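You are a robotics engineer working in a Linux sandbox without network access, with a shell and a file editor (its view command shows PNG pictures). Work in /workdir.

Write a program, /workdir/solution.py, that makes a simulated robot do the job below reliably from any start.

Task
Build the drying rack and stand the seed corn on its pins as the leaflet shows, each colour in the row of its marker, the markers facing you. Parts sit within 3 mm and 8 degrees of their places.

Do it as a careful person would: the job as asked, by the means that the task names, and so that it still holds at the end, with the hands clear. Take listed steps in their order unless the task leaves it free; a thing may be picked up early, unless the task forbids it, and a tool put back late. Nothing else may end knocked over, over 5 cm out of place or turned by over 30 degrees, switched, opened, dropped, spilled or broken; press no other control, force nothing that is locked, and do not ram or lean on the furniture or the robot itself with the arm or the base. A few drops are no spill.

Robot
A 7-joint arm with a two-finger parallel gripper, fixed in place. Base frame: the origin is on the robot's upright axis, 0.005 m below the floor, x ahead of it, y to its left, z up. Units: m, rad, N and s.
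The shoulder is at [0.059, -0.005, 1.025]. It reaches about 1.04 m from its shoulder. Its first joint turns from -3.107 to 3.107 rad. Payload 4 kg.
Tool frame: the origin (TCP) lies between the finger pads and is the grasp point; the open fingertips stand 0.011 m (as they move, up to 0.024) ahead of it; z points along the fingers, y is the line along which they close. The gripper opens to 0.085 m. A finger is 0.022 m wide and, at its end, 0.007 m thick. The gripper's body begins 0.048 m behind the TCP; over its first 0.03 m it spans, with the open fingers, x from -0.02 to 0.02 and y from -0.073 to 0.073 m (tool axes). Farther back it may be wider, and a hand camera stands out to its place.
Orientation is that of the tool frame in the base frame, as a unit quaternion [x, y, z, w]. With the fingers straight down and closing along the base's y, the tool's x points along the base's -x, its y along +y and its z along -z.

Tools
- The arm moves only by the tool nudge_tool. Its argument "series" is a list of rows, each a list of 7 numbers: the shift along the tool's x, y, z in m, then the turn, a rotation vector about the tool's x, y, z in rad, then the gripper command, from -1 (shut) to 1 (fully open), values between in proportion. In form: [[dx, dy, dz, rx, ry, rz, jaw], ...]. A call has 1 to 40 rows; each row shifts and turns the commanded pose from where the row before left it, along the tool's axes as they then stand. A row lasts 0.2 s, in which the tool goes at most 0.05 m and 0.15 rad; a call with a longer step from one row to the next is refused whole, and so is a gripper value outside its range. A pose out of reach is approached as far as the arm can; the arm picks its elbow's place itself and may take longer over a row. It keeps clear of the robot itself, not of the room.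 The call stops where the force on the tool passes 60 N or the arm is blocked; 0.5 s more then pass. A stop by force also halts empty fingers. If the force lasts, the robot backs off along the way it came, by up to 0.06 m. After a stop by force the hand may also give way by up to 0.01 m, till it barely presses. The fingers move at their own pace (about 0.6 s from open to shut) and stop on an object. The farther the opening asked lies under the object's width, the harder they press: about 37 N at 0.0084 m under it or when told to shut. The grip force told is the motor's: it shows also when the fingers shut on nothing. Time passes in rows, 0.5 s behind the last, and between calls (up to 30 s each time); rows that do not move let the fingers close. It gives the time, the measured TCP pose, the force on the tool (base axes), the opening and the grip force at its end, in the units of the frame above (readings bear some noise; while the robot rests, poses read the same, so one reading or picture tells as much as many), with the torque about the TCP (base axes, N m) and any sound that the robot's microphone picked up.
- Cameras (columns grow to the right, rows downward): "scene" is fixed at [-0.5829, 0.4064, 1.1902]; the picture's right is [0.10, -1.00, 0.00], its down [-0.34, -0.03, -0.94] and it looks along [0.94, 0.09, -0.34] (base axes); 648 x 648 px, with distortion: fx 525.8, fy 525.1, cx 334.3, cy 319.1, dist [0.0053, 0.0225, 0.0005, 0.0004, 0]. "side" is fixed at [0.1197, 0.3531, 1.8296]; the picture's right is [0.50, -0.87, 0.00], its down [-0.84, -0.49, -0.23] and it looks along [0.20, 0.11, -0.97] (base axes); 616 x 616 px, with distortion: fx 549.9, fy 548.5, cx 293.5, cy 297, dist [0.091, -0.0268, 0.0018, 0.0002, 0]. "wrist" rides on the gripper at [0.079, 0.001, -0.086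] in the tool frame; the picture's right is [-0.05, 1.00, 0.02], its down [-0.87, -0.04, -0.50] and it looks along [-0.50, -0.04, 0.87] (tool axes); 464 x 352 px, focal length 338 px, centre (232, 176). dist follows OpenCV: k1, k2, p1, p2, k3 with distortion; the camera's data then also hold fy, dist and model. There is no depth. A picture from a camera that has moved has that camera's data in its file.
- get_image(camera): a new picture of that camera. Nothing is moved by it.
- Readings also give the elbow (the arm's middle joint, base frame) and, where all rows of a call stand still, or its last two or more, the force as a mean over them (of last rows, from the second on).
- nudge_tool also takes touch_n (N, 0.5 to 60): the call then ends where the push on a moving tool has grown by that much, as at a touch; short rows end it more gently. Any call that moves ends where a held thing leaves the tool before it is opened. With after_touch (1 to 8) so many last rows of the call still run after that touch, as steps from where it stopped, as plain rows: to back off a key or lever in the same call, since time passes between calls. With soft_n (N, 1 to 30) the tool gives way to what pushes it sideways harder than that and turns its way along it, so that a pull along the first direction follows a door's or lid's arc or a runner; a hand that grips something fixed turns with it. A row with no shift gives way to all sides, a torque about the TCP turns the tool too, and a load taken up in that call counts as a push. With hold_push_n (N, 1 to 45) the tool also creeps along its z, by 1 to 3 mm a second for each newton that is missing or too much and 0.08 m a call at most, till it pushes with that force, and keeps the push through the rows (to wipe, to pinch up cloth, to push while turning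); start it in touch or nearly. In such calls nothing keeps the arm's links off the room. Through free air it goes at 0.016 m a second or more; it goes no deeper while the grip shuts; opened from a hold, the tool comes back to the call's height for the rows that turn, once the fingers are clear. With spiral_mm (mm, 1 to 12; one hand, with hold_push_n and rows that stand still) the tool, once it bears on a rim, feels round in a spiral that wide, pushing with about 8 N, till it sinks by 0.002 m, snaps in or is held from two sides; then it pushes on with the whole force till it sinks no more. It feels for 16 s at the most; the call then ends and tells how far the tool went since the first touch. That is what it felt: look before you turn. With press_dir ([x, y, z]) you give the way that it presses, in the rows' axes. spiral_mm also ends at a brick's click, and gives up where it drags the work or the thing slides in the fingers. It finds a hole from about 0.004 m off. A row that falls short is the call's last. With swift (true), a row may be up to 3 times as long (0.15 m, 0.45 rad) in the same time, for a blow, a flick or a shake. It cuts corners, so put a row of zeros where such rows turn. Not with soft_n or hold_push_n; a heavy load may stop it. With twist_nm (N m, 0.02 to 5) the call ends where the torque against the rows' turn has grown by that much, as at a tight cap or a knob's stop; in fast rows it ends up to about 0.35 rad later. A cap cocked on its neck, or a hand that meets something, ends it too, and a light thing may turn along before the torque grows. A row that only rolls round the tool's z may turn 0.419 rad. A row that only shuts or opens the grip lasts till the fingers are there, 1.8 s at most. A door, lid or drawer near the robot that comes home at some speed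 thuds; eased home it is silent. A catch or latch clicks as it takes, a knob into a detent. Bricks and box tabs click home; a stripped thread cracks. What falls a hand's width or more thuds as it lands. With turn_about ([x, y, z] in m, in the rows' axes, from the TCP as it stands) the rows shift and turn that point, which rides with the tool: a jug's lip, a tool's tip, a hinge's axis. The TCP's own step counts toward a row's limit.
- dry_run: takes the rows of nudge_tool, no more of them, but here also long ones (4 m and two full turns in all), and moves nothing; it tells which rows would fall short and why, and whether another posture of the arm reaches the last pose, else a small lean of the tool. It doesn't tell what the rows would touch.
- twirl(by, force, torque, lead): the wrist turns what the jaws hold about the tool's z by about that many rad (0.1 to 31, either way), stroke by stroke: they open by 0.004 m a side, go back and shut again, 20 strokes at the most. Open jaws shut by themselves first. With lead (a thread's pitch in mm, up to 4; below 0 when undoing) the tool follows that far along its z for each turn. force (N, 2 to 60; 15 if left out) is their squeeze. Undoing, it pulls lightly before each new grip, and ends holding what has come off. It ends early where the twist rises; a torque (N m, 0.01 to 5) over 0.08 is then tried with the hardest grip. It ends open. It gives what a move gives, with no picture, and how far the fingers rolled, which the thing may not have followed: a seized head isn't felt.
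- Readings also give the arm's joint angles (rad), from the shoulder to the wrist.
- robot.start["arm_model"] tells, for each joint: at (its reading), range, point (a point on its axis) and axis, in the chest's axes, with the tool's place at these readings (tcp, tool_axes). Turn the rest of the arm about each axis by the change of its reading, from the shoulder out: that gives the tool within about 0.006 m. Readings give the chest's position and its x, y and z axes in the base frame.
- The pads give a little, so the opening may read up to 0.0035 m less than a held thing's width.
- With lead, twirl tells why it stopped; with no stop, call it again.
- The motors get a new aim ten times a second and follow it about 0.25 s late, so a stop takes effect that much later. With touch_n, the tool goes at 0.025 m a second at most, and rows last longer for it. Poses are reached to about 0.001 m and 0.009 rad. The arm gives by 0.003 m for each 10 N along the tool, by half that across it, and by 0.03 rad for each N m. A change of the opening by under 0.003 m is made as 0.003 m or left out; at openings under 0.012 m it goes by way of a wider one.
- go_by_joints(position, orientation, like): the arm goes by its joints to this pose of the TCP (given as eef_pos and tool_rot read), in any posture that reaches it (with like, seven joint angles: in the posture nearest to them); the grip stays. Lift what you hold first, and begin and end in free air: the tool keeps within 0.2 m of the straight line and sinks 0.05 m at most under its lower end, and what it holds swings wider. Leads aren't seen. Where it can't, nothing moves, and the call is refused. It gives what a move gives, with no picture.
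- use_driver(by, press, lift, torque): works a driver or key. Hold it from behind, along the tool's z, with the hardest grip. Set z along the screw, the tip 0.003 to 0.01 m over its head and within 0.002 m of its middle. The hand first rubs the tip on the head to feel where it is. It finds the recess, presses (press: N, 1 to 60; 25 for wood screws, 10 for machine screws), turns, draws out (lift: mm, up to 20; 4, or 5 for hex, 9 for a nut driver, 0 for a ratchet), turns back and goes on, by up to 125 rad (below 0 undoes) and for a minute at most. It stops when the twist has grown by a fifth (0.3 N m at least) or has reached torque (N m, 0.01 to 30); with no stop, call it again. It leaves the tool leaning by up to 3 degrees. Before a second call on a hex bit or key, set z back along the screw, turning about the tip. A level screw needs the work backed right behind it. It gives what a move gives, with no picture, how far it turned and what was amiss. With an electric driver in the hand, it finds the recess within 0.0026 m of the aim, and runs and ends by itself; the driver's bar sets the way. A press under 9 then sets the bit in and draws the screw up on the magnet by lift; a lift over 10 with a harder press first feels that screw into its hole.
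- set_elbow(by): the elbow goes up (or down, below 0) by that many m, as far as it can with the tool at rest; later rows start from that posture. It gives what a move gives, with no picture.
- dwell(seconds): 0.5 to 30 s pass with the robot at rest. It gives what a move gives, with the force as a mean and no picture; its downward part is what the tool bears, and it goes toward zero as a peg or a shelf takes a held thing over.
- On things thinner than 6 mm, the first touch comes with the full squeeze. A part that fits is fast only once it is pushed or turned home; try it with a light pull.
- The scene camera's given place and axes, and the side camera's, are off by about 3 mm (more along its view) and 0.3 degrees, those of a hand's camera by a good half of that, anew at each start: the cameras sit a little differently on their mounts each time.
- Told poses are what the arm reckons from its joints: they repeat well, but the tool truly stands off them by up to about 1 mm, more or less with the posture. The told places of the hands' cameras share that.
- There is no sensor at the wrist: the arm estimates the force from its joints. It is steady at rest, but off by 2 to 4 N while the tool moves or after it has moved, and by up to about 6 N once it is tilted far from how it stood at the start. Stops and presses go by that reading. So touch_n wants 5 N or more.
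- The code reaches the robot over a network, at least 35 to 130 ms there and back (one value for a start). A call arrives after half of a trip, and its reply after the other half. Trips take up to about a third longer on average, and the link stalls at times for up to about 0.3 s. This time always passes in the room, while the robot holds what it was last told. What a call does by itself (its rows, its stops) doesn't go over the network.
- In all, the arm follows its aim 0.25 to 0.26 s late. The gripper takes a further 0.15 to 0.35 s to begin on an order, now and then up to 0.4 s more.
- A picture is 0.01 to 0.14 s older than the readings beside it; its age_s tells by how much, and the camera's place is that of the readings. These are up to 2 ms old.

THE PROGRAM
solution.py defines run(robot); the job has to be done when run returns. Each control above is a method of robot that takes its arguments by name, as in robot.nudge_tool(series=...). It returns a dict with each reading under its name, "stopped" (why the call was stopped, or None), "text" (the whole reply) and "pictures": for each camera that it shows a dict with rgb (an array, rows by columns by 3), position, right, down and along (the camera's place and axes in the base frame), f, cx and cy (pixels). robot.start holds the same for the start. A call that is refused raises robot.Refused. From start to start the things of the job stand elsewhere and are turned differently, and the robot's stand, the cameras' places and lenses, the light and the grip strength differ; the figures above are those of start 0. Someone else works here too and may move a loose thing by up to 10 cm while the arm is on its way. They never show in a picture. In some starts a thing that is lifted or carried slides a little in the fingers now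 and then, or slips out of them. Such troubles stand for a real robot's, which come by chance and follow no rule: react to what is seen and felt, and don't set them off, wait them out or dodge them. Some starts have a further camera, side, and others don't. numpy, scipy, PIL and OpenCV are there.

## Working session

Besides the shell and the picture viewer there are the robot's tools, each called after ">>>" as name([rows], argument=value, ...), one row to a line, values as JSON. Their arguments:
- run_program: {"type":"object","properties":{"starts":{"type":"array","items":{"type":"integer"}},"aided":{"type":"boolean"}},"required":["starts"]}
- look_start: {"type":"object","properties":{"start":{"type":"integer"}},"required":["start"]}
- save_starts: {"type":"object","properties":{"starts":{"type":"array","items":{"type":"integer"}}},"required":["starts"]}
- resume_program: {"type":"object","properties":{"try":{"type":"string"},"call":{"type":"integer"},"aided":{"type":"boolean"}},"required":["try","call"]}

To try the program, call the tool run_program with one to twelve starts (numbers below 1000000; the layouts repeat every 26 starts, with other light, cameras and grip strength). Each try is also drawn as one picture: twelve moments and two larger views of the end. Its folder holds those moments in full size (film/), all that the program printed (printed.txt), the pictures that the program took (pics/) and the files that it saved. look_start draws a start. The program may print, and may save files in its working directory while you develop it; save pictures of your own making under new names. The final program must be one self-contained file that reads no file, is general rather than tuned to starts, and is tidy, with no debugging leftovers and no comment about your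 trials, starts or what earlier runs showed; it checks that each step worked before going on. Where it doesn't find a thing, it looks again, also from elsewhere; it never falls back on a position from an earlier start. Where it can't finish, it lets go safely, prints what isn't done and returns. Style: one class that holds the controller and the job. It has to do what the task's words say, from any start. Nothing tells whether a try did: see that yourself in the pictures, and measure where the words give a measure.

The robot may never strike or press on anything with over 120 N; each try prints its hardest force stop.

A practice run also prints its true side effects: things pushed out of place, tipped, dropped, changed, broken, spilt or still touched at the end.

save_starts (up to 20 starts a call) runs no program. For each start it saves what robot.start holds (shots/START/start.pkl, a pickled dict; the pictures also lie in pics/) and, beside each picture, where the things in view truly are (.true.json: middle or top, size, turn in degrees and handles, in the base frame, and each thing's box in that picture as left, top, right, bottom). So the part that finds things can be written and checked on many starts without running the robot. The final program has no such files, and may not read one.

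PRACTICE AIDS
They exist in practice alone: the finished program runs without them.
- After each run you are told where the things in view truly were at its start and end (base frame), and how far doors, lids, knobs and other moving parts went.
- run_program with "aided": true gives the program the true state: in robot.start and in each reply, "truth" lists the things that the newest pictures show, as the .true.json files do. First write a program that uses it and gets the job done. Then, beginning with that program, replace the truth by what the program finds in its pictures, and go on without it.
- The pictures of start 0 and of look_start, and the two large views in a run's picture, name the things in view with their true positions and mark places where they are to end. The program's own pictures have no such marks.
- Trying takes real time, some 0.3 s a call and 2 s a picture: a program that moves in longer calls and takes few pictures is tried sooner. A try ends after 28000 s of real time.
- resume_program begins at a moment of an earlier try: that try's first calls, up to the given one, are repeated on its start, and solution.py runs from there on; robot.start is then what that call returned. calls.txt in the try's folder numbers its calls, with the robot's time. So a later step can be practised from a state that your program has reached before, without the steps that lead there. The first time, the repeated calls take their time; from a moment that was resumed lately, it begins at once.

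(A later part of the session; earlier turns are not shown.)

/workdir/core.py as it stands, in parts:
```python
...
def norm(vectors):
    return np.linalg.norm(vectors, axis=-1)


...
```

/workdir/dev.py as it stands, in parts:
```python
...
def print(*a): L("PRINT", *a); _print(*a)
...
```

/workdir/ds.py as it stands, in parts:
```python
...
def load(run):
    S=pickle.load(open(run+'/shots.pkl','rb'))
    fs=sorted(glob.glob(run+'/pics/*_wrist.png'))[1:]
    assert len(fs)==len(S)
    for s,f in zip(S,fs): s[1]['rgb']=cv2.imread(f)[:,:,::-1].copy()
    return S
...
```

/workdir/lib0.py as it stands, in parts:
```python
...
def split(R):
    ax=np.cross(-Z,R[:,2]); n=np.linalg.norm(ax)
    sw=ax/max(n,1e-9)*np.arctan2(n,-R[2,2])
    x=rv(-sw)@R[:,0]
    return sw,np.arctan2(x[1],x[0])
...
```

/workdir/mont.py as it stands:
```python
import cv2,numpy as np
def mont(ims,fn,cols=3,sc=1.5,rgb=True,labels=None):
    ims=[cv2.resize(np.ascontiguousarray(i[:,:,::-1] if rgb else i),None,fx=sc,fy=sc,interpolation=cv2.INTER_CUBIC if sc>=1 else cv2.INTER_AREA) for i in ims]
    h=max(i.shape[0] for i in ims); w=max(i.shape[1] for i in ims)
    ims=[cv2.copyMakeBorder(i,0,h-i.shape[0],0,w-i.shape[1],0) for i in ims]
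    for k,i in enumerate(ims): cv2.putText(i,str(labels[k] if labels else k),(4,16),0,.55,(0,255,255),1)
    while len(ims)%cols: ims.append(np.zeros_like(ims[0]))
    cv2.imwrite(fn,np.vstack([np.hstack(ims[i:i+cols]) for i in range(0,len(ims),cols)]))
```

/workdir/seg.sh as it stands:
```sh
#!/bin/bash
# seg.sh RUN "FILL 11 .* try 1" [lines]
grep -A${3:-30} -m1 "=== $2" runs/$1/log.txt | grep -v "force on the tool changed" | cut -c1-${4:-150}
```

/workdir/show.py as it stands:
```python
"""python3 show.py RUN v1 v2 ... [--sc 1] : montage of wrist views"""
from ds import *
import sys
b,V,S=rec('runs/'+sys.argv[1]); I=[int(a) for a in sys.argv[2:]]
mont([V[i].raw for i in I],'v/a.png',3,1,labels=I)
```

```bash
cd /workdir && grep -c "robot's body" runs/01[1-4]*/log.txt | grep -v ":0"; grep -c "leant" runs/01[0-4]*/log.txt | grep -v ":0"; grep -h "UNWIND" runs/01[0-4]*/log.txt | cut -d' ' -f3- | sort | uniq | awk 'NR%12==1' | head -30; grep "leant" runs/012_start49/log.txt | cut -c1-330 | head -5; grep -c UNWIND runs/01[0-4]*/log.txt | grep -v ":0"; cat runs/012_start49/printed.txt | tail -5
```

```text
runs/011_start39/log.txt:22
runs/011_start41/log.txt:2
runs/012_start49/log.txt:925
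runs/012_start49/log.txt:6
UNWIND [ 0.01  0.28 -1.05  1.73  0.34  0.84 -0.09] look_at
UNWIND [ 0.21  0.85 -1.16  1.56  0.8   1.28  1.54] look_at
UNWIND [ 0.49  0.91 -1.18  1.45  0.85  1.34  1.55] look_at
UNWIND [ 0.67  0.83 -0.96  1.38  0.68  1.28  1.7 ] look_at
UNWIND [ 0.84  1.45 -1.34  1.07  0.47  1.24  1.48] look_at
UNWIND [ 1.01  0.23 -1.15  1.75  0.44  0.8  -0.31] look_at
UNWIND [ 1.15  0.27 -0.96  1.5   0.36  1.07 -0.36] look_at
UNWIND [ 1.22  0.38 -1.17  1.63  0.62  0.89 -0.45] look_at
UNWIND [ 1.27  0.35 -1.03  1.61  0.5   0.95 -0.47] look_at
UNWIND [ 1.3   0.66 -0.93  1.26  0.72  0.97 -0.44] look_at
UNWIND [ 1.34  0.53 -1.38  1.61  0.8   1.09 -0.71] look_at
UNWIND [ 1.47  0.86 -1.02  0.86  0.94  1.28 -0.38] look_at
UNWIND [ 1.59  0.66 -0.94  1.24  0.65  0.93 -0.34] look_at
UNWIND [ 1.74  0.79 -1.26  1.26  1.01  1.11 -0.58] look_at
UNWIND [ 1.84  0.88 -1.04  0.79  0.89  1.32 -0.45] look_at
UNWIND [ 1.93  0.88 -1.22  0.78  0.99  1.51 -0.47] travel
UNWIND [ 2.56 -0.    0.77  1.79 -0.    0.96  0.05] travel
UNWIND [ 2.62 -0.14  0.62  1.96  0.16  0.9  -0.13] travel
UNWIND [ 2.66 -0.16  0.64  1.9   0.17  0.97 -0.13] travel
UNWIND [ 2.75 -0.17  0.7   1.91  0.2   0.98 -0.17] travel
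UNWIND [ 2.78 -0.16  0.74  1.96  0.2   0.91 -0.16] travel
UNWIND [ 2.84 -0.01  1.07  1.79  0.01  0.97  0.05] look_at
UNWIND [ 2.88 -0.01  1.12  1.79 -0.01  0.96  0.07] look_at
UNWIND [ 2.9   0.    1.16  1.78 -0.01  0.96  0.07] travel
UNWIND [ 2.92 -0.02  1.12  1.8   0.02  0.95  0.04] travel
UNWIND [ 2.93 -0.08  0.98  1.83  0.12  0.95 -0.07] travel
UNWIND [ 2.94 -0.12  0.94  1.85  0.17  0.96 -0.12] look_at
UNWIND [ 2.96 -0.05  1.09  1.81  0.07  0.95 -0.01] travel
UNWIND [ 2.97 -0.05  1.1   1.8   0.07  0.96 -0.02] travel
UNWIND [ 2.98 -0.09  1.01  1.84  0.13  0.96 -0.08] travel
685 1077s    >> nudge_tool {} the forearm leant on something, up to 77 N / hardest press of base, trunk or arm so far: 72 N / stops so far: 1 / stopped in row 3: the arm was blocked (forearm on the robot's body); the commanded pose is now the measured one
797 1237s    >> nudge_tool {} the forearm leant on something, up to 56 N / hardest press of base, trunk or arm so far: 72 N / stops so far: 3 / stopped in row 4: the arm was blocked (forearm on the robot's body); the commanded pose is now the measured one
2417 3065s    >> nudge_tool {} the forearm leant on something, up to 59 N / hardest press of base, trunk or arm so far: 72 N / stops so far: 4 / stopped in row 4: the arm was blocked (forearm on the robot's body); the commanded pose is now the measured one
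2518 3193s    >> nudge_tool {} the forearm leant on something, up to 43 N / hardest press of base, trunk or arm so far: 72 N / stops so far: 5
3318 4058s    >> nudge_tool {} the forearm leant on something, up to 39 N / hardest press of base, trunk or arm so far: 72 N / stops so far: 7
runs/010_start26/log.txt:6
runs/010_start27/log.txt:2
runs/010_start28/log.txt:3
runs/010_start30/log.txt:3
runs/010_start31/log.txt:22
runs/010_start32/log.txt:3
runs/010_start33/log.txt:1
runs/010_start34/log.txt:14
runs/010_start35/log.txt:21
runs/010_start36/log.txt:14
runs/010_start37/log.txt:11
runs/011_start38/log.txt:3
runs/011_start39/log.txt:17
runs/011_start40/log.txt:1
runs/011_start41/log.txt:14
runs/011_start42/log.txt:5
runs/011_start43/log.txt:13
runs/011_start44/log.txt:5
runs/011_start46/log.txt:8
runs/011_start47/log.txt:1
runs/012_start26/log.txt:4
runs/012_start28/log.txt:4
runs/012_start33/log.txt:2
runs/012_start35/log.txt:4
runs/012_start36/log.txt:3
runs/012_start39/log.txt:3
runs/012_start43/log.txt:13
runs/012_start49/log.txt:553
runs/012_start50/log.txt:3
runs/012_start51/log.txt:1
runs/014_start39/log.txt:2
runs/014_start43/log.txt:3
runs/014_start51/log.txt:1
Trying again: the arm did not get to its goal.
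Trying again: no blue ear is within reach.
Trying again: no blue ear is within reach.
Trying again: no blue ear is within reach.
Not in place: red marker, blue ear
```

```bash
cd /workdir && export OMP_NUM_THREADS=1 && python3 show.py 012_start49 171 172 174 177 179 181
```

```text
(no output)
```

View /workdir/v/a.png

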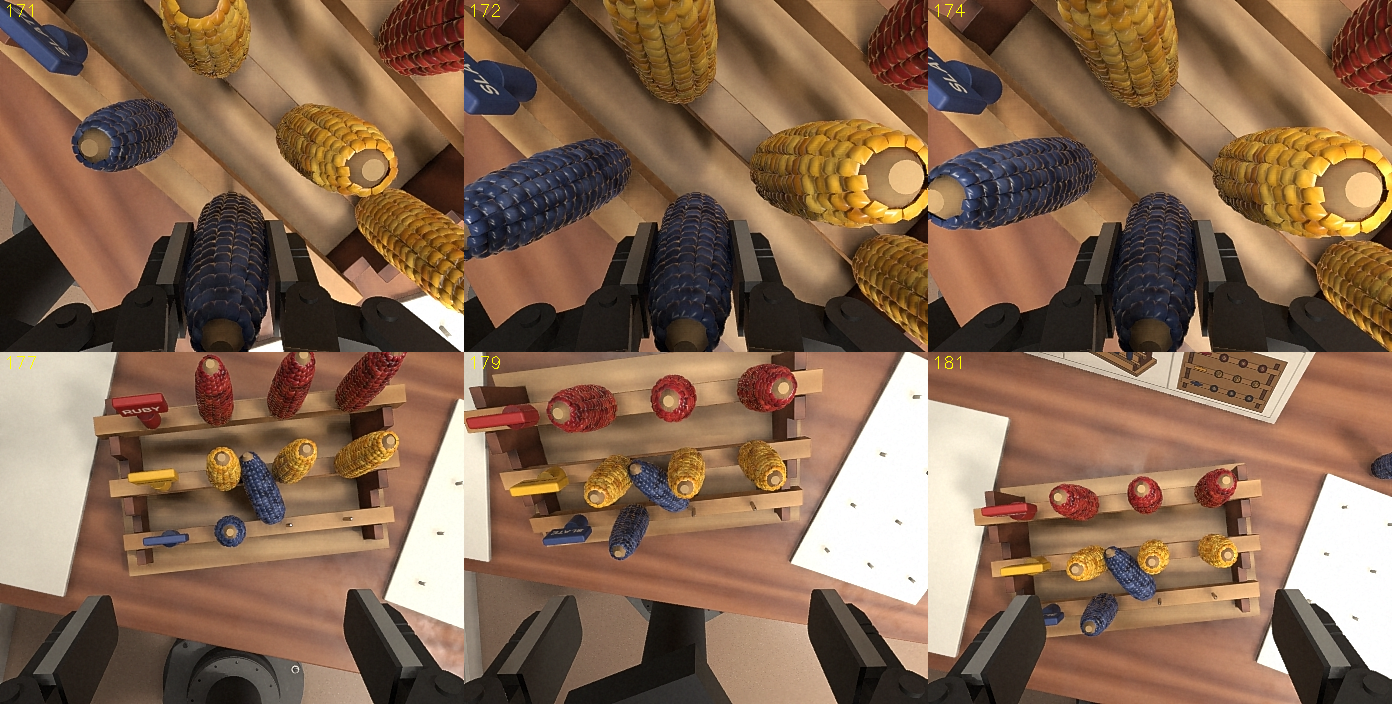

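```bash
cd /workdir && cat > t_first.py <<'E'
import glob,re,sys,numpy as np
n=0
for r in sorted(sum([glob.glob('runs/%s_*'%a) for a in sys.argv[1:]],[])):
    first=False
    L=open(r+'/log.txt').read().split('\n')
    for i,l in enumerate(L):
        if ' pick s#' in l: first=True; pk=l
        if '  hold f#' in l and first:
            first=False
            if 'ear' not in pk and 'marker' not in pk: continue
            n+=1
            foot=np.array(re.search(r'foot \[(.*?)\]',l).group(1).split(),float)
            T=re.findall(r'TRUE\[(.*?)\] t(\d+)',l)
            e=np.array(T[0][0].split(),float) if T else np.zeros(3); t=int(T[0][1]) if T else 0
            if np.linalg.norm(foot)>2.5 or np.linalg.norm(e[:2])>2.2 or abs(e[2])>3 or 3<t<80:
                print(r[5:8],r[-2:],re.search(r'\w+ (ear|marker)',pk).group(0),re.search(r'tilt \S+',pk).group(0),re.search(r'lean \S+',pk).group(0),pk[pk.rindex('['):],re.sub(r' +',' ',l.split('hold')[1]),'|',' '.join(L[i+1].split()[3:5]))
print(n)
E
python3 t_first.py 011 012
```

```text
011 38 red marker tilt 0.03] lean 0/0 [ 0.  0. 52.]  f#147 v174 0.76 0.84 0.85 foot [ 0.9 0. -1.9] rot 0.6 TRUE[-1. -0.3 4.3] t1 -> TRUE[-0.4 -0.3 2.4] t1 | nudge_tool {'touch_n':
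011 38 yellow ear tilt 0.02] lean 10/10 [ 1. -2. 56.]  f#252 v217 0.88 0.91 0.88 foot [ 0.7 -0. -0.7] rot 0.6 TRUE[0.4 0. 3.6] t0 -> TRUE[0.7 0. 2.8] t0 | nudge_tool {'touch_n':
011 40 red ear tilt 0.01] lean 10/10 [-2. -1. 56.]  f#305 v159 0.58 0.77 0.79 foot [-2.7 0.3 0.8] rot 4.9 TRUE[ 1. 0.8 -0. ] t2 -> TRUE[2.1 1. 0.6] t2 | nudge_tool {'touch_n':
011 41 blue ear tilt 0.02] lean 0/0 [ 0.  0. 56.]  f#258 v160 0.46 0.48 0.50 foot [0. 0. 0.] rot 0.0 TRUE[-2.2 0.3 0.2] t1 -> TRUE[-2.2 0.3 0.2] t1 | nudge_tool {'touch_n':
011 41 yellow ear tilt 0.03] lean 20/20 [ 1. -5. 56.]  f#314 v192 0.69 0.73 0.74 foot [-0.2 -0.1 0.4] rot 0.2 TRUE[ 2.5 -0. 0.6] t0 -> TRUE[ 2.4 -0. 1. ] t0 | nudge_tool {'touch_n':
011 44 yellow ear tilt 0.05] lean 10/10 [-1. -2. 55.]  f#248 v173 0.77 0.83 0.81 foot [-0.7 0.1 0.8] rot 0.6 TRUE[-1.3 0.5 -7.3] t0 -> TRUE[-1.5 0.6 -6.6] t0 | short -5.1
011 45 yellow marker tilt 0.01] lean 0/0 [ 0.  0. 52.]  f#104 v78 0.73 0.83 0.84 foot [ 0.7 0.1 -1.3] rot 0.6 TRUE[0.1 0.2 4. ] t0 -> TRUE[0.5 0.3 2.8] t0 | nudge_tool {'touch_n':
011 45 blue ear tilt 0.01] lean 10/10 [-2.  0. 56.]  f#297 v166 0.61 0.64 0.65 foot [-0.3 -0. -2.4] rot 0.7 TRUE[-0.7 -0.1 4. ] t0 -> TRUE[-0.4 -0.1 1.6] t0 | nudge_tool {'touch_n':
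011 46 blue marker tilt 0.02] lean 0/0 [ 0.  0. 51.]  f#101 v85 0.69 0.79 0.78 foot [ 0.7 0. -1.3] rot 0.7 TRUE[-0.3 -0.2 4.2] t0 -> TRUE[ 0.2 -0.2 2.9] t0 | nudge_tool {'touch_n':
011 46 red marker tilt 101.00] lean 51/50 [-0. 21. 41.]  f#192 v118 0.86 0.90 0.91 foot [-0.3 -0. -3.1] rot 0.1 TRUE[1.2 0. 3.2] t1 -> TRUE[ 1. -0. 0.1] t1 | nudge_tool {'touch_n':
012 26 yellow ear tilt 92.51] lean 43/50 [ 0. 13. 51.]  f#428 v32 0.68 0.89 0.90 foot [ 2.4 -1. 0.3] rot 1.0 TRUE[-0.2 -0.4 0.8] t2 -> TRUE[ 1.6 -0.8 1. ] t2 | short 1.6
012 26 yellow marker tilt 0.01] lean 10/10 [ 3.  0. 52.]  f#594 v116 0.82 0.86 0.77 foot [ 0.6 -0. -2.7] rot 0.3 TRUE[-0.2 -0. 4.7] t1 -> TRUE[ 0.3 -0.1 2. ] t1 | short 2.7
012 26 blue ear tilt 0.04] lean 10/10 [-0. -2. 56.]  f#779 v197 0.53 0.58 0.78 foot [-11.2 0.1 2.3] rot 8.0 TRUE[ 0.1 -0. -0.2] t0 -> TRUE[-4.7 0. 1.6] t0 | short 13.9
012 28 blue ear tilt 92.51] lean 31/31 [-3. 20. 54.]  f#678 v146 0.36 0.76 0.86 foot [-2.6 -0.1 16.6] rot 0.5 TRUE[-2.1 -1.5 -0.2] t91 -> TRUE[-4.7 -1.5 16. ] t91 | short 15.6
012 36 blue ear tilt 0.02] lean 10/10 [-2. -2. 55.]  f#596 v107 0.48 0.73 0.72 foot [-3.9 0.8 -4.1] rot 1.6 TRUE[ 0.7 0. -1.2] t1 -> TRUE[-3.9 -0.2 -5.3] t1 | short 16.8
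012 39 yellow ear tilt 0.02] lean 20/20 [-1. -5. 54.]  f#682 v132 0.63 0.83 0.85 foot [-0.9 -0.1 -5.3] rot 2.9 TRUE[0.7 0.7 0.4] t1 -> TRUE[-2.3 -0.2 -4.9] t1 | short -4.1
012 39 yellow ear tilt 92.52] lean 45/50 [-3. 19. 50.]  f#697 v140 0.42 0.51 0.55 foot [0. 0. 0.] rot 0.0 TRUE[ 1.5 2.1 -0.7] t3 -> TRUE[ 1.5 2.1 -0.7] t3 | short 19.6
012 43 red ear tilt 0.03] lean 20/20 [-4. -2. 54.]  f#637 v138 0.69 0.88 0.89 foot [-0.9 0.4 -8.8] rot 3.3 TRUE[0.2 0.8 0.1] t2 -> TRUE[-3.1 0.3 -8.7] t2 | short -8.2
012 49 blue ear tilt 0.03] lean 10/10 [-0. -2. 56.]  f#706 v171 0.50 0.66 0.78 foot [-16.2 -0. -0.3] rot 11.2 TRUE[1.3 0. 0.3] t1 -> TRUE[-6.2 0.8 -0.9] t1 | short 1.1
263
```

```bash
cd /workdir && for a in "012_start38 9" "012_start33 15" "012_start39 13" "012_start33 16"; do set -- $a; echo $1; ./seg.sh $1 "FILL $2 .* try 1" 80 175 | awk 'NR>1 && /=== FILL/ {exit} {print}' | grep -v "refit .* 0.[6789]. d" | tr -s ' '| head -18; done
```

```text
012_start38
394 605s === FILL 9 blue ear try 1 s#28
402 617s pick s#29 blue ear [725.2 140.1 730.3 | yaw -42.54 tilt 0.03] sure 0.78 cost 0.2 gap 21/11 lean 10/10 strain 0.0/0.0 [-2. -1. 56.]
411 633s held w 28.1 33.8
413 637s hold f#598 v118 0.88 0.68 0.89 foot [ 0.1 0. -0. ] rot 0.1 -> 
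416 642s lower short 13.5 xy [-0.3 0.3] F [-0.5, 0.0, 1.3] JAM
418 643s hold f#603 v119 0.83 0.77 0.89 foot [ 1.3 0.4 -0.7] rot 1.2 -> 
421 648s lower short 13.3 xy [1.4 0.6] F [-0.4, 3.1, 2.2] JAM
423 650s hold f#608 v120 0.83 0.72 0.47 foot [0. 0. 0.] rot 0.0 -> 
426 653s lower short 34.1 xy [0.5 0.7] F [-0.9, -0.3, 1.0] JAM
428 654s hold f#613 v121 0.88 0.79 0.90 foot [ 0.2 0. -0.1] rot 0.1 -> 
431 660s lower short 13.3 xy [ 0. -0.3] F [-1.5, 0.2, 0.5] JAM
432 661s PRINT Trying again: the blue ear did not go home.
435 666s hold f#618 v122 0.85 0.73 0.45 foot [-0. 0. 0.1] rot 0.0 -> 
438 671s lower short 12.4 xy [0.4 0.4] F [1.0, 0.2, -0.1] JAM
446 682s seat blue marker ok [0.8 0.2 2.8 | yaw 4.56 tilt 0.79] f#622 v124 0.88
446 682s seat yellow marker ok [1.1 1.0 2.6 | yaw 179.80 tilt 0.39] f#623 v124 0.90
446 682s seat red marker ok [0.1 1.0 1.8 | yaw -0.24 tilt 1.10] f#624 v124 0.91
446 682s seat blue ear ok [0.3 0.4 2.1 | yaw 134.83 tilt 0.28] f#625 v124 0.92
012_start33
655 1073s === FILL 15 blue ear try 1 s#44
663 1086s pick s#45 blue ear [737.1 61.9 748.0 | yaw -50.09 tilt 0.03] sure 0.79 cost 0.2 gap 12/8 lean 10/10 strain 0.0/0.0 [ 1. -2. 57.]
672 1104s held w 30.8 20.5
675 1110s hold f#742 v186 0.64 0.71 0.70 foot [-0.1 0. 0.1] rot 0.1 TRUE[ 0.4 -0.2 -0.2] t1 -> TRUE[ 0.3 -0.2 -0.1] t1
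678 1116s lower short 0.5 xy [ 0.1 -0.1] F [-1.5, 0.2, 1.5] 
679 1116s hold f#747 v187 0.48 0.66 0.72 foot [-15.2 -0.1 5. ] rot 10.8 TRUE[ 0.2 -0.9 -0.9] t1 -> TRUE[-6.2 -0.9 3.2] t1
681 1119s hold f#750 v188 0.34 0.52 0.87 foot [14.4 -1.1 1.1] rot 10.5 TRUE[-7.4 -0.7 1.7] t10 -> TRUE[-1.5 -1.2 2. ] t10
684 1125s lower short 3.1 xy [ 0. -0.] F [0.7, 2.3, 2.2] JAM
685 1125s hold f#755 v189 0.46 0.72 0.73 foot [-10.5 -1.1 4.7] rot 9.1 TRUE[-1.2 -0.9 -0.9] t1 -> TRUE[-4.2 -1.3 3.2] t1
687 1128s hold f#758 v190 0.50 0.46 0.88 foot [ 9.6 0.7 -0.5] rot 5.5 TRUE[-4.5 -1.6 2.8] t7 -> TRUE[ 0.6 -1.3 2.2] t7
690 1131s lower short 29.3 xy [-0.3 0. ] F [-2.2, 0.4, 1.9] JAM
692 1133s hold f#763 v191 0.82 0.83 0.66 foot [ 0.1 -0. -0.1] rot 0.1 TRUE[ 0.6 -1.1 2. ] t2 -> TRUE[ 0.6 -1.1 1.9] t2
692 1133s f#766 track_rack base v191 0.57 d [ 0.4 0.3 -0.1] [-0. -0. -0.3] TRUE[ 0.4 -0.9 -0.8] t0
695 1139s lower short 7.9 xy [ 0.7 -0.6] F [-0.9, -0.3, 1.7] JAM
696 1139s hold f#768 v192 0.22 0.62 0.46 foot [0. 0. 0.] rot 0.0 TRUE[-0.5 -2. -6.2] t2 -> TRUE[-0.5 -2. -6.2] t2
704 1150s seat blue ear ok [-0.8 2.8 5.2 | yaw 29.40 tilt 2.16] f#772 v194 0.89
012_start39
509 851s === FILL 13 yellow ear try 1 s#37
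516 864s pick s#38 yellow ear [722.7 162.3 765.2 | yaw 15.68 tilt 92.52] sure 0.90 cost 2.3 gap 10/15 lean 45/50 strain 0.3/0.0 [-3. 19. 50.]
525 881s held w 29.3 36.2
528 888s hold f#697 v140 0.42 0.51 0.55 foot [0. 0. 0.] rot 0.0 TRUE[ 1.5 2.1 -0.7] t3 -> TRUE[ 1.5 2.1 -0.7] t3
531 892s lower short 19.6 xy [0.1 0.1] F [-0.8, 0.1, 1.2] JAM
533 894s hold f#702 v141 0.45 0.51 0.53 foot [0. 0. 0.] rot 0.0 TRUE[ 1.1 2.3 -0.2] t2 -> TRUE[ 1.1 2.3 -0.2] t2
536 901s lower short -0.9 xy [1.9 2.2] F [-0.5, 1.4, -0.2] 
537 901s hold f#707 v142 0.32 0.51 0.61 foot [0. 0. 0.] rot 0.0 TRUE[1.4 2.1 1. ] t2 -> TRUE[1.4 2.1 1. ] t2
545 915s seat yellow ear ok [0.0 -1.0 -0.1 | yaw -120.47 tilt 0.97] f#711 v144 0.82
012_start33
704 1150s === FILL 16 blue ear try 1 s#46
712 1162s pick s#47 blue ear [814.7 39.7 748.0 | yaw -50.09 tilt 0.02] sure 0.78 cost 0.5 gap 40/20 lean 20/20 strain 0.0/0.0 [-1. -5. 57.]
721 1178s held w 31.2 20.8
724 1184s hold f#776 v199 0.76 0.75 0.78 foot [-0.1 0. 0.1] rot 0.1 TRUE[-0. 0. -0.1] t0 -> TRUE[-0.1 0. -0. ] t0
727 1190s lower short 7.8 xy [0.9 0.5] F [-0.5, 1.0, 0.9] JAM
728 1190s hold f#781 v200 0.48 0.68 0.48 foot [0. 0. 0.] rot 0.0 TRUE[ 0.1 -0.6 -8.2] t0 -> TRUE[ 0.1 -0.6 -8.2] t0
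731 1195s UNWIND [-0.56 0.56 -1.08 1.93 0.38 0.69 0.53] look_at
739 1208s seat blue ear ok [1.0 -1.8 4.6 | yaw 44.96 tilt 2.85] f#785 v202 0.64
743 1213s seat red marker ok [0.1 -1.0 1.9 | yaw 0.30 tilt 1.10] f#787 v204 0.92
743 1213s seat yellow marker ok [0.1 0.2 2.4 | yaw -0.33 tilt 1.30] f#788 v204 0.89
743 1213s seat blue marker NOT SEATED [-0.5 -2.4 4.0 | yaw 5.40 tilt 7.60] f#789 v204 0.87
743 1213s seat red ear ok [-0.6 -0.0 0.2 | yaw 0.22 tilt 0.04] f#790 v204 0.91
743 1213s seat red ear ok [0.2 -0.9 0.3 | yaw 0.37 tilt 0.17] f#791 v204 0.92
743 1213s seat red ear ok [-0.3 -1.6 1.3 | yaw 0.31 tilt 0.34] f#792 v204 0.89
743 1213s seat yellow ear ok [-0.3 -0.3 1.1 | yaw 60.14 tilt 0.12] f#793 v204 0.87
743 1213s seat yellow ear ok [0.3 -0.4 1.1 | yaw 90.20 tilt 0.47] f#794 v204 0.88
743 1213s seat yellow ear ok [-0.3 -0.5 1.3 | yaw 14.86 tilt 1.10] f#795 v204 0.87
743 1213s seat blue ear NOT SEATED [-0.4 -2.6 2.3 | yaw 60.00 tilt 2.52] f#796 v204 0.83
```

```bash
cd /workdir && export OMP_NUM_THREADS=1 && ls runs/012_start49/film | head -30; grep -h -B1 -A1 -m3 "robot's body" runs/011_start39/log.txt runs/011_start41/log.txt | cut -c1-200; python3 - <<'E'
import pickle,numpy as np
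np.set_printoptions(precision=2,suppress=True)
import json,glob
o=[]
for s in range(26):
    st=pickle.load(open('shots/%d/start.pkl'%s,'rb'))
    f=glob.glob('shots/%d/pics/*scene*.true.json'%s)[0]; T=json.load(open(f))
    T=T if isinstance(T,list) else T.get('things',T)
    az=[np.arctan2(t['centre'][1],t['centre'][0]-.059) for t in T]; r=[np.hypot(t['centre'][1],t['centre'][0]-.059) for t in T]
    b=[i for i,t in enumerate(T) if 'base' in t['name']][0]
    o.append('%d: base %.2f/%.2f az %.2f..%.2f r %.2f'%(s,az[b],r[b],min(az),max(az),min(r)))
print('; '.join(o))
E
```

```text
00_0s.png
01_78s.png
02_205s.png
03_395s.png
04_761s.png
05_1045s.png
06_1592s.png
07_2183s.png
08_2824s.png
09_3294s.png
10_3844s.png
11_4377s.png
32 67s UNWIND [ 1.6   0.74 -1.8   1.53  1.08  1.37 -0.8 ] look_at
34 77s    >> nudge_tool {} out of reach, approached as far as the arm can: row 5 (row 5: the arm would meet the robot's body; short by 0.005 m and 0.105 rad)
36 85s UNWIND [-1.13  0.4  -1.32  1.53  0.56  1.02 -0.45] look_at
--
45 113s UNWIND [ 1.59  0.74 -1.8   1.52  1.08  1.36 -0.8 ] look_at
47 116s    >> nudge_tool {} out of reach, approached as far as the arm can: row 5 (row 5: the arm would meet the robot's body; short by 0.006 m and 0.105 rad)
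48 117s    >> nudge_tool {} out of reach, approached as far as the arm can: row 4 (row 4: the arm would meet the robot's body; short by 0.029 m and 0.07 rad)
48 117s UNWIND [ 1.92  0.74 -1.58  1.14  0.87  1.72 -0.6 ] travel
--
89 166s UNWIND [ 1.4   0.63 -1.5   1.63  0.92  1.07 -0.71] look_at
92 171s    >> nudge_tool {} out of reach, approached as far as the arm can: row 8 (row 8: the arm would meet the robot's body; short by 0.039 m and 0.087 rad)
92 171s UNWIND [ 1.92  0.9  -1.26  0.82  1.    1.44 -0.39] travel
95 176s    >> nudge_tool {} out of reach, approached as far as the arm can: row 8 (row 8: the arm would meet the robot's body; short by 0.035 m and 0.07 rad)
95 176s UNWIND [ 1.92  0.89 -1.24  0.83  0.99  1.42 -0.39] travel
0: base 1.13/0.59 az 0.33..1.60 r 0.44; 1: base 0.69/0.50 az -0.16..1.39 r 0.45; 2: base 1.01/0.56 az 0.32..1.64 r 0.46; 3: base 0.89/0.57 az 0.07..1.43 r 0.39; 4: base 0.84/0.48 az 0.06..1.45 r 0.35; 5: base 1.21/0.58 az 0.44..1.72 r 0.44; 6: base 0.85/0.53 az 0.05..1.33 r 0.47; 7: base 0.70/0.53 az -0.19..1.18 r 0.45; 8: base 1.05/0.54 az -0.02..1.58 r 0.38; 9: base 1.08/0.52 az 0.24..1.72 r 0.40; 10: base 1.06/0.59 az 0.24..1.60 r 0.38; 11: base 1.07/0.61 az 0.37..1.64 r 0.50; 12: base 0.83/0.49 az 0.12..1.40 r 0.34; 13: base 0.93/0.49 az 0.13..1.59 r 0.41; 14: base 1.04/0.52 az 0.23..1.66 r 0.43; 15: base 1.26/0.51 az 0.28..1.79 r 0.37; 16: base 1.16/0.55 az 0.40..1.70 r 0.41; 17: base 1.15/0.53 az 0.32..1.79 r 0.41; 18: base 1.04/0.60 az 0.14..1.43 r 0.45; 19: base 0.56/0.54 az -0.30..1.25 r 0.42; 20: base 1.22/0.57 az 0.32..1.77 r 0.34; 21: base 0.40/0.58 az -0.43..0.89 r 0.43; 22: base 0.58/0.52 az -0.20..1.20 r 0.48; 23: base 1.23/0.59 az 0.46..1.71 r 0.42; 24: base 1.10/0.50 az 0.28..1.70 r 0.41; 25: base 0.86/0.47 az -0.14..1.46 r 0.33
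```

```bash
cd /workdir && export OMP_NUM_THREADS=1 && python3 - <<'E'
import cv2,numpy as np,glob
from mont import mont
fs=['start0/pics/000_side.png','runs/012_start49/film/06_1592s.png']+sorted(glob.glob('shots/*/pics/*side.png'))[2:6]
mont([cv2.resize(cv2.imread(f)[:,:,::-1],(440,440)) for f in fs],'v/a.png',3,1)
E
```

```text
(no output)
```

View /workdir/v/a.png

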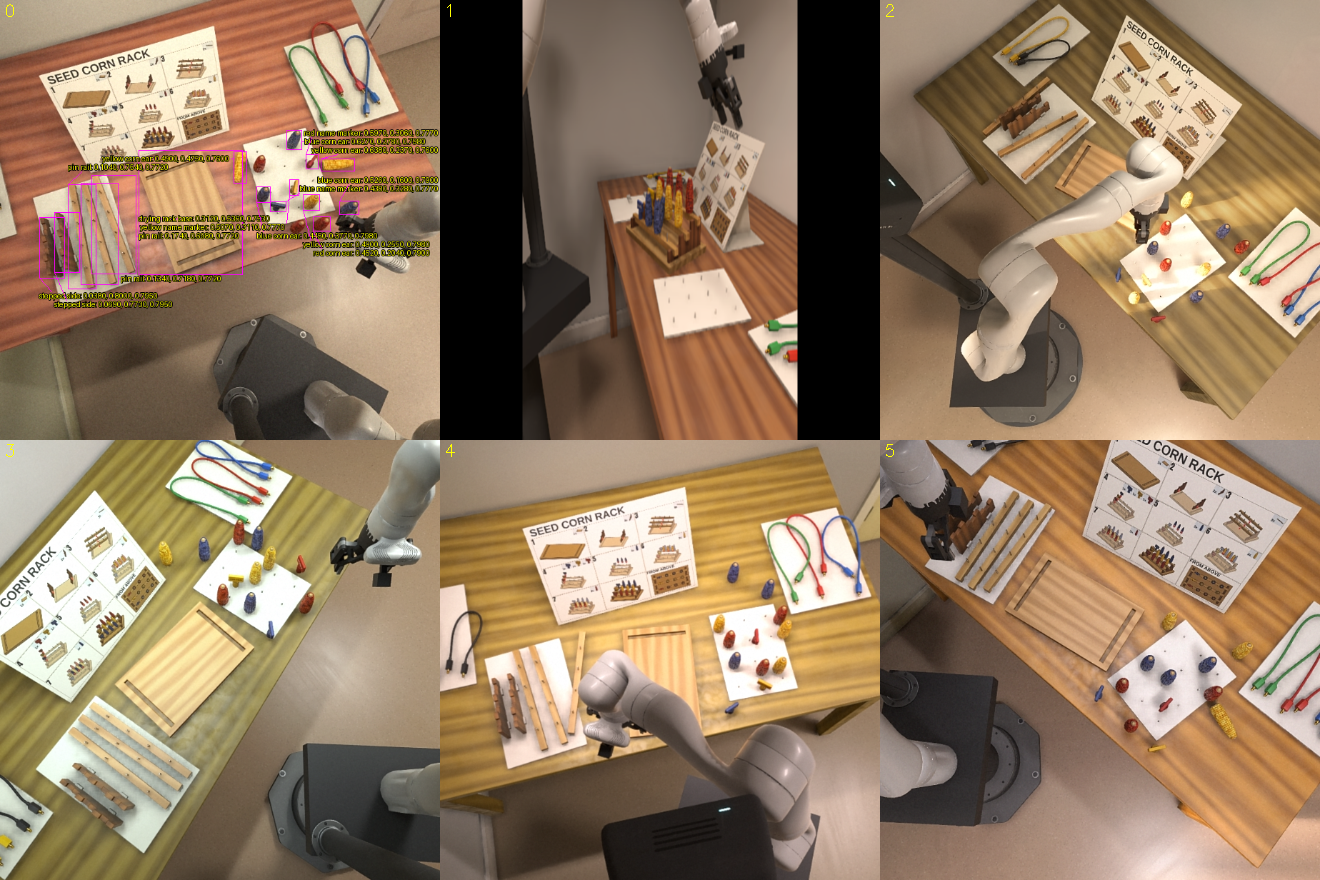

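```bash
cd /workdir && for f in $(grep -l "slipped out" runs/01[0-4]*/log.txt); do echo $f; grep -B40 "slipped out" $f | grep -E "pick s#|held w|>>|slipped|lower" | tail -4 | cut -c1-230| tr -s ' '; done; ls -d runs/01[0-4]* | wc -l
```

```text
runs/010_start26/log.txt
1122 1744s pick s#67 yellow ear [701.5 305.2 764.3 | yaw -10.63 tilt 97.32] cost 2.1 gap 9/11 lean 47/50 strain 0.1/0.0 [-0. 13. 51.]
1131 1760s held w 29.6 38.1
1132 1760s >> nudge_tool {} stopped in row 1: the held thing left the tool; the commanded pose is now the measured one
1132 1760s PRINT Trying again: the yellow ear slipped out of the fingers.
runs/010_start28/log.txt
681 1101s pick s#41 blue ear [45.7 628.2 774.8 | yaw 83.04 tilt 95.96] cost 2.1 gap 9/16 lean 46/50 strain 0.2/0.0 [ 0. 14. 50.]
690 1118s held w 28.8 28.9
691 1121s >> nudge_tool {} heard: thud, thud / stopped in row 13: the held thing left the tool; the commanded pose is now the measured one
691 1121s PRINT Trying again: the blue ear slipped out of the fingers.
runs/010_start29/log.txt
883 1502s lower short 3.4 xy [0.4 1. ] F [0.1, 0.3, -0.8] JAM
896 1523s pick s#51 red ear [501.9 158.8 748.0 | yaw -38.63 tilt 0.10] cost 0.0 gap 40/22 lean 0/0 strain 0.0/0.0 [ 0. 0. 57.]
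905 1541s >> nudge_tool {} stopped in row 3: the held thing left the tool; the commanded pose is now the measured one
905 1541s PRINT Trying again: the red ear slipped out of the fingers.
runs/011_start46/log.txt
347 563s pick s#25 red marker [436.5 126.4 745.4 | yaw 85.09 tilt 0.01] cost 0.0 gap 10/10 lean 0/0 strain 0.0/0.0 [ 0. 0. 51.]
356 577s held w 7.2 36.5
357 580s >> nudge_tool {} heard: thud / stopped in row 10: the held thing left the tool; the commanded pose is now the measured one
357 580s PRINT Trying again: the red marker slipped out of the fingers.
runs/011_start47/log.txt
496 778s pick s#35 yellow ear [624.8 -158.8 745.9 | yaw -66.98 tilt 0.05] cost 0.4 gap 40/7 lean 10/10 strain 0.0/0.0 [ 2. -1. 56.]
505 796s held w 30.0 30.6
506 798s >> nudge_tool {} heard: thud / stopped in row 8: the held thing left the tool; the commanded pose is now the measured one
506 798s PRINT Trying again: the yellow ear slipped out of the fingers.
runs/012_start28/log.txt
204 338s pick s#15 rail [77.3 678.7 757.7 | yaw 52.67 tilt 0.01] sure 0.90 cost 0.2 gap 9/17 lean 0/0 strain 0.2/0.0 [ 0. 0. 26.]
213 355s held w 16.7 28.7
214 357s >> nudge_tool {} heard: thud / stopped in row 4: the held thing left the tool; the commanded pose is now the measured one
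214 357s PRINT Trying again: the rail slipped out of the fingers.
39
```

```bash
cd /workdir && cat > t_wood.py <<'E'
import glob,re,sys,numpy as np
n=0
for r in sorted(sum([glob.glob('runs/%s_*'%a) for a in sys.argv[1:]],[])):
    L=open(r+'/log.txt').read().split('\n')
    for i,l in enumerate(L):
        if ' pick s#' in l: pk=l
        if '  hold f#' in l:
            if 'ear' in pk or 'marker' in pk: continue
            n+=1
            foot=np.array(re.search(r'foot \[(.*?)\]',l).group(1).split(),float); rot=float(re.search(r'rot (\S+)',l).group(1))
            T=re.findall(r'TRUE\[(.*?)\] t(\d+)',l)
            e=np.array(T[0][0].split(),float) if T else np.zeros(3); t=int(T[0][1]) if T else 0
            if np.linalg.norm(foot)>2.5 or rot>1.5 or np.linalg.norm(e[:2])>2.2 or abs(e[2])>3 or 2<t<80 or 'JAM' in L[i+1]:
                print(r[5:8],r[-2:],re.search(r'(side|rail)',pk).group(0),re.search(r'lean \S+',pk).group(0),pk[pk.rindex('['):].replace('  ',' '),re.sub(r' +',' ',l.split('hold')[1]),'|',' '.join(L[i+1].split()[3:5]))
print(n)
E
python3 t_wood.py 012 014
```

```text
012 28 side lean 0/0 [ 5. 0. 52.]  f#441 v53 0.92 0.93 0.93 foot [-0.8 -0.1 0.4] rot 0.8 TRUE[ 0.6 -0.5 0.4] t0 -> TRUE[ 0.4 -0.3 0.8] t0 | short 6.6
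012 28 side lean 10/10 [ 7. 0. 52.]  f#456 v60 0.83 0.87 0.86 foot [-1.3 -0.1 -1. ] rot 0.1 TRUE[1.7 0.6 1.7] t0 -> TRUE[0.5 0.5 0.7] t0 | short 4.3
012 28 rail lean 0/0 [ 0. 0. 26.]  f#524 v79 0.88 0.91 0.91 foot [ 0.1 0.1 -0.4] rot 0.1 TRUE[-0.2 -0.5 0.4] t0 -> TRUE[-0.1 -0.4 0.1] t0 | short 4.4
012 28 rail lean 0/0 [ 0. 0. 26.]  f#539 v89 0.86 0.90 0.89 foot [ 0.2 -0.2 -2.6] rot 0.4 TRUE[-0.1 -0. 4.7] t0 -> TRUE[ 0.2 -0.2 2. ] t0 | short 5.3
012 33 side lean 0/0 [ 5. 0. 54.]  f#431 v52 0.88 0.88 0.89 foot [-0.9 -0.1 0.3] rot 0.5 TRUE[-0. -0.4 -1.1] t0 -> TRUE[-0.8 -0.1 -0.7] t0 | short 4.4
012 38 side lean 20/20 [10. 0. 52.]  f#459 v58 0.87 0.93 0.91 foot [ 0. -0.1 0.1] rot 0.5 TRUE[ 0.7 -0.4 0.1] t0 -> TRUE[ 0.3 -0.5 0.2] t0 | short 6.9
012 39 side lean 0/0 [ 5. 0. 52.]  f#457 v39 0.90 0.91 0.90 foot [ 0.1 0. -0.1] rot 0.2 TRUE[-0.1 0.2 0.1] t0 -> TRUE[ 0.1 0.2 -0. ] t0 | short 6.4
012 43 side lean 10/10 [ 7. 0. 51.]  f#474 v67 0.85 0.91 0.88 foot [-0.6 -0. -0.4] rot 0.5 TRUE[ 1.2 -0.2 0.4] t0 -> TRUE[ 0.3 -0.1 -0. ] t0 | short 3.8
012 50 rail lean 0/0 [-0. -0. 27.]  f#456 v46 0.72 0.76 0.77 foot [-0.1 0.1 0.2] rot 0.2 TRUE[-0.2 0.5 -1. ] t0 -> TRUE[-0.4 0.7 -0.8] t0 | short 4.9
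014 39 side lean 10/10 [ 2. 0. 52.]  f#438 v32 0.80 0.84 0.84 foot [-0.2 0. -1.6] rot 0.2 TRUE[-0.1 0. 1. ] t1 -> TRUE[-0.2 -0.1 -0.6] t1 | short 3.2
014 39 rail lean 0/0 [ 0. -0. 26.]  f#477 v53 0.80 0.83 0.81 foot [-0. -0. 0.3] rot 0.1 TRUE[0.8 0.1 0.8] t0 -> TRUE[0.8 0.1 1.1] t0 | short 5.1
014 48 side lean 0/0 [ 5. 0. 53.]  f#474 v39 0.88 0.88 0.83 foot [ 0.6 -0. -0.4] rot 0.3 TRUE[ 0.3 0.1 -0.5] t0 -> TRUE[ 0.7 0.1 -0.9] t0 | short 6.4
014 51 side lean 0/0 [39. 0. 69.]  f#520 v35 0.81 0.83 0.82 foot [-0.4 0.2 0.6] rot 0.1 TRUE[ 0.2 -0.4 -0.9] t0 -> TRUE[-0.2 -0.3 -0.3] t0 | short 7.7
80
```

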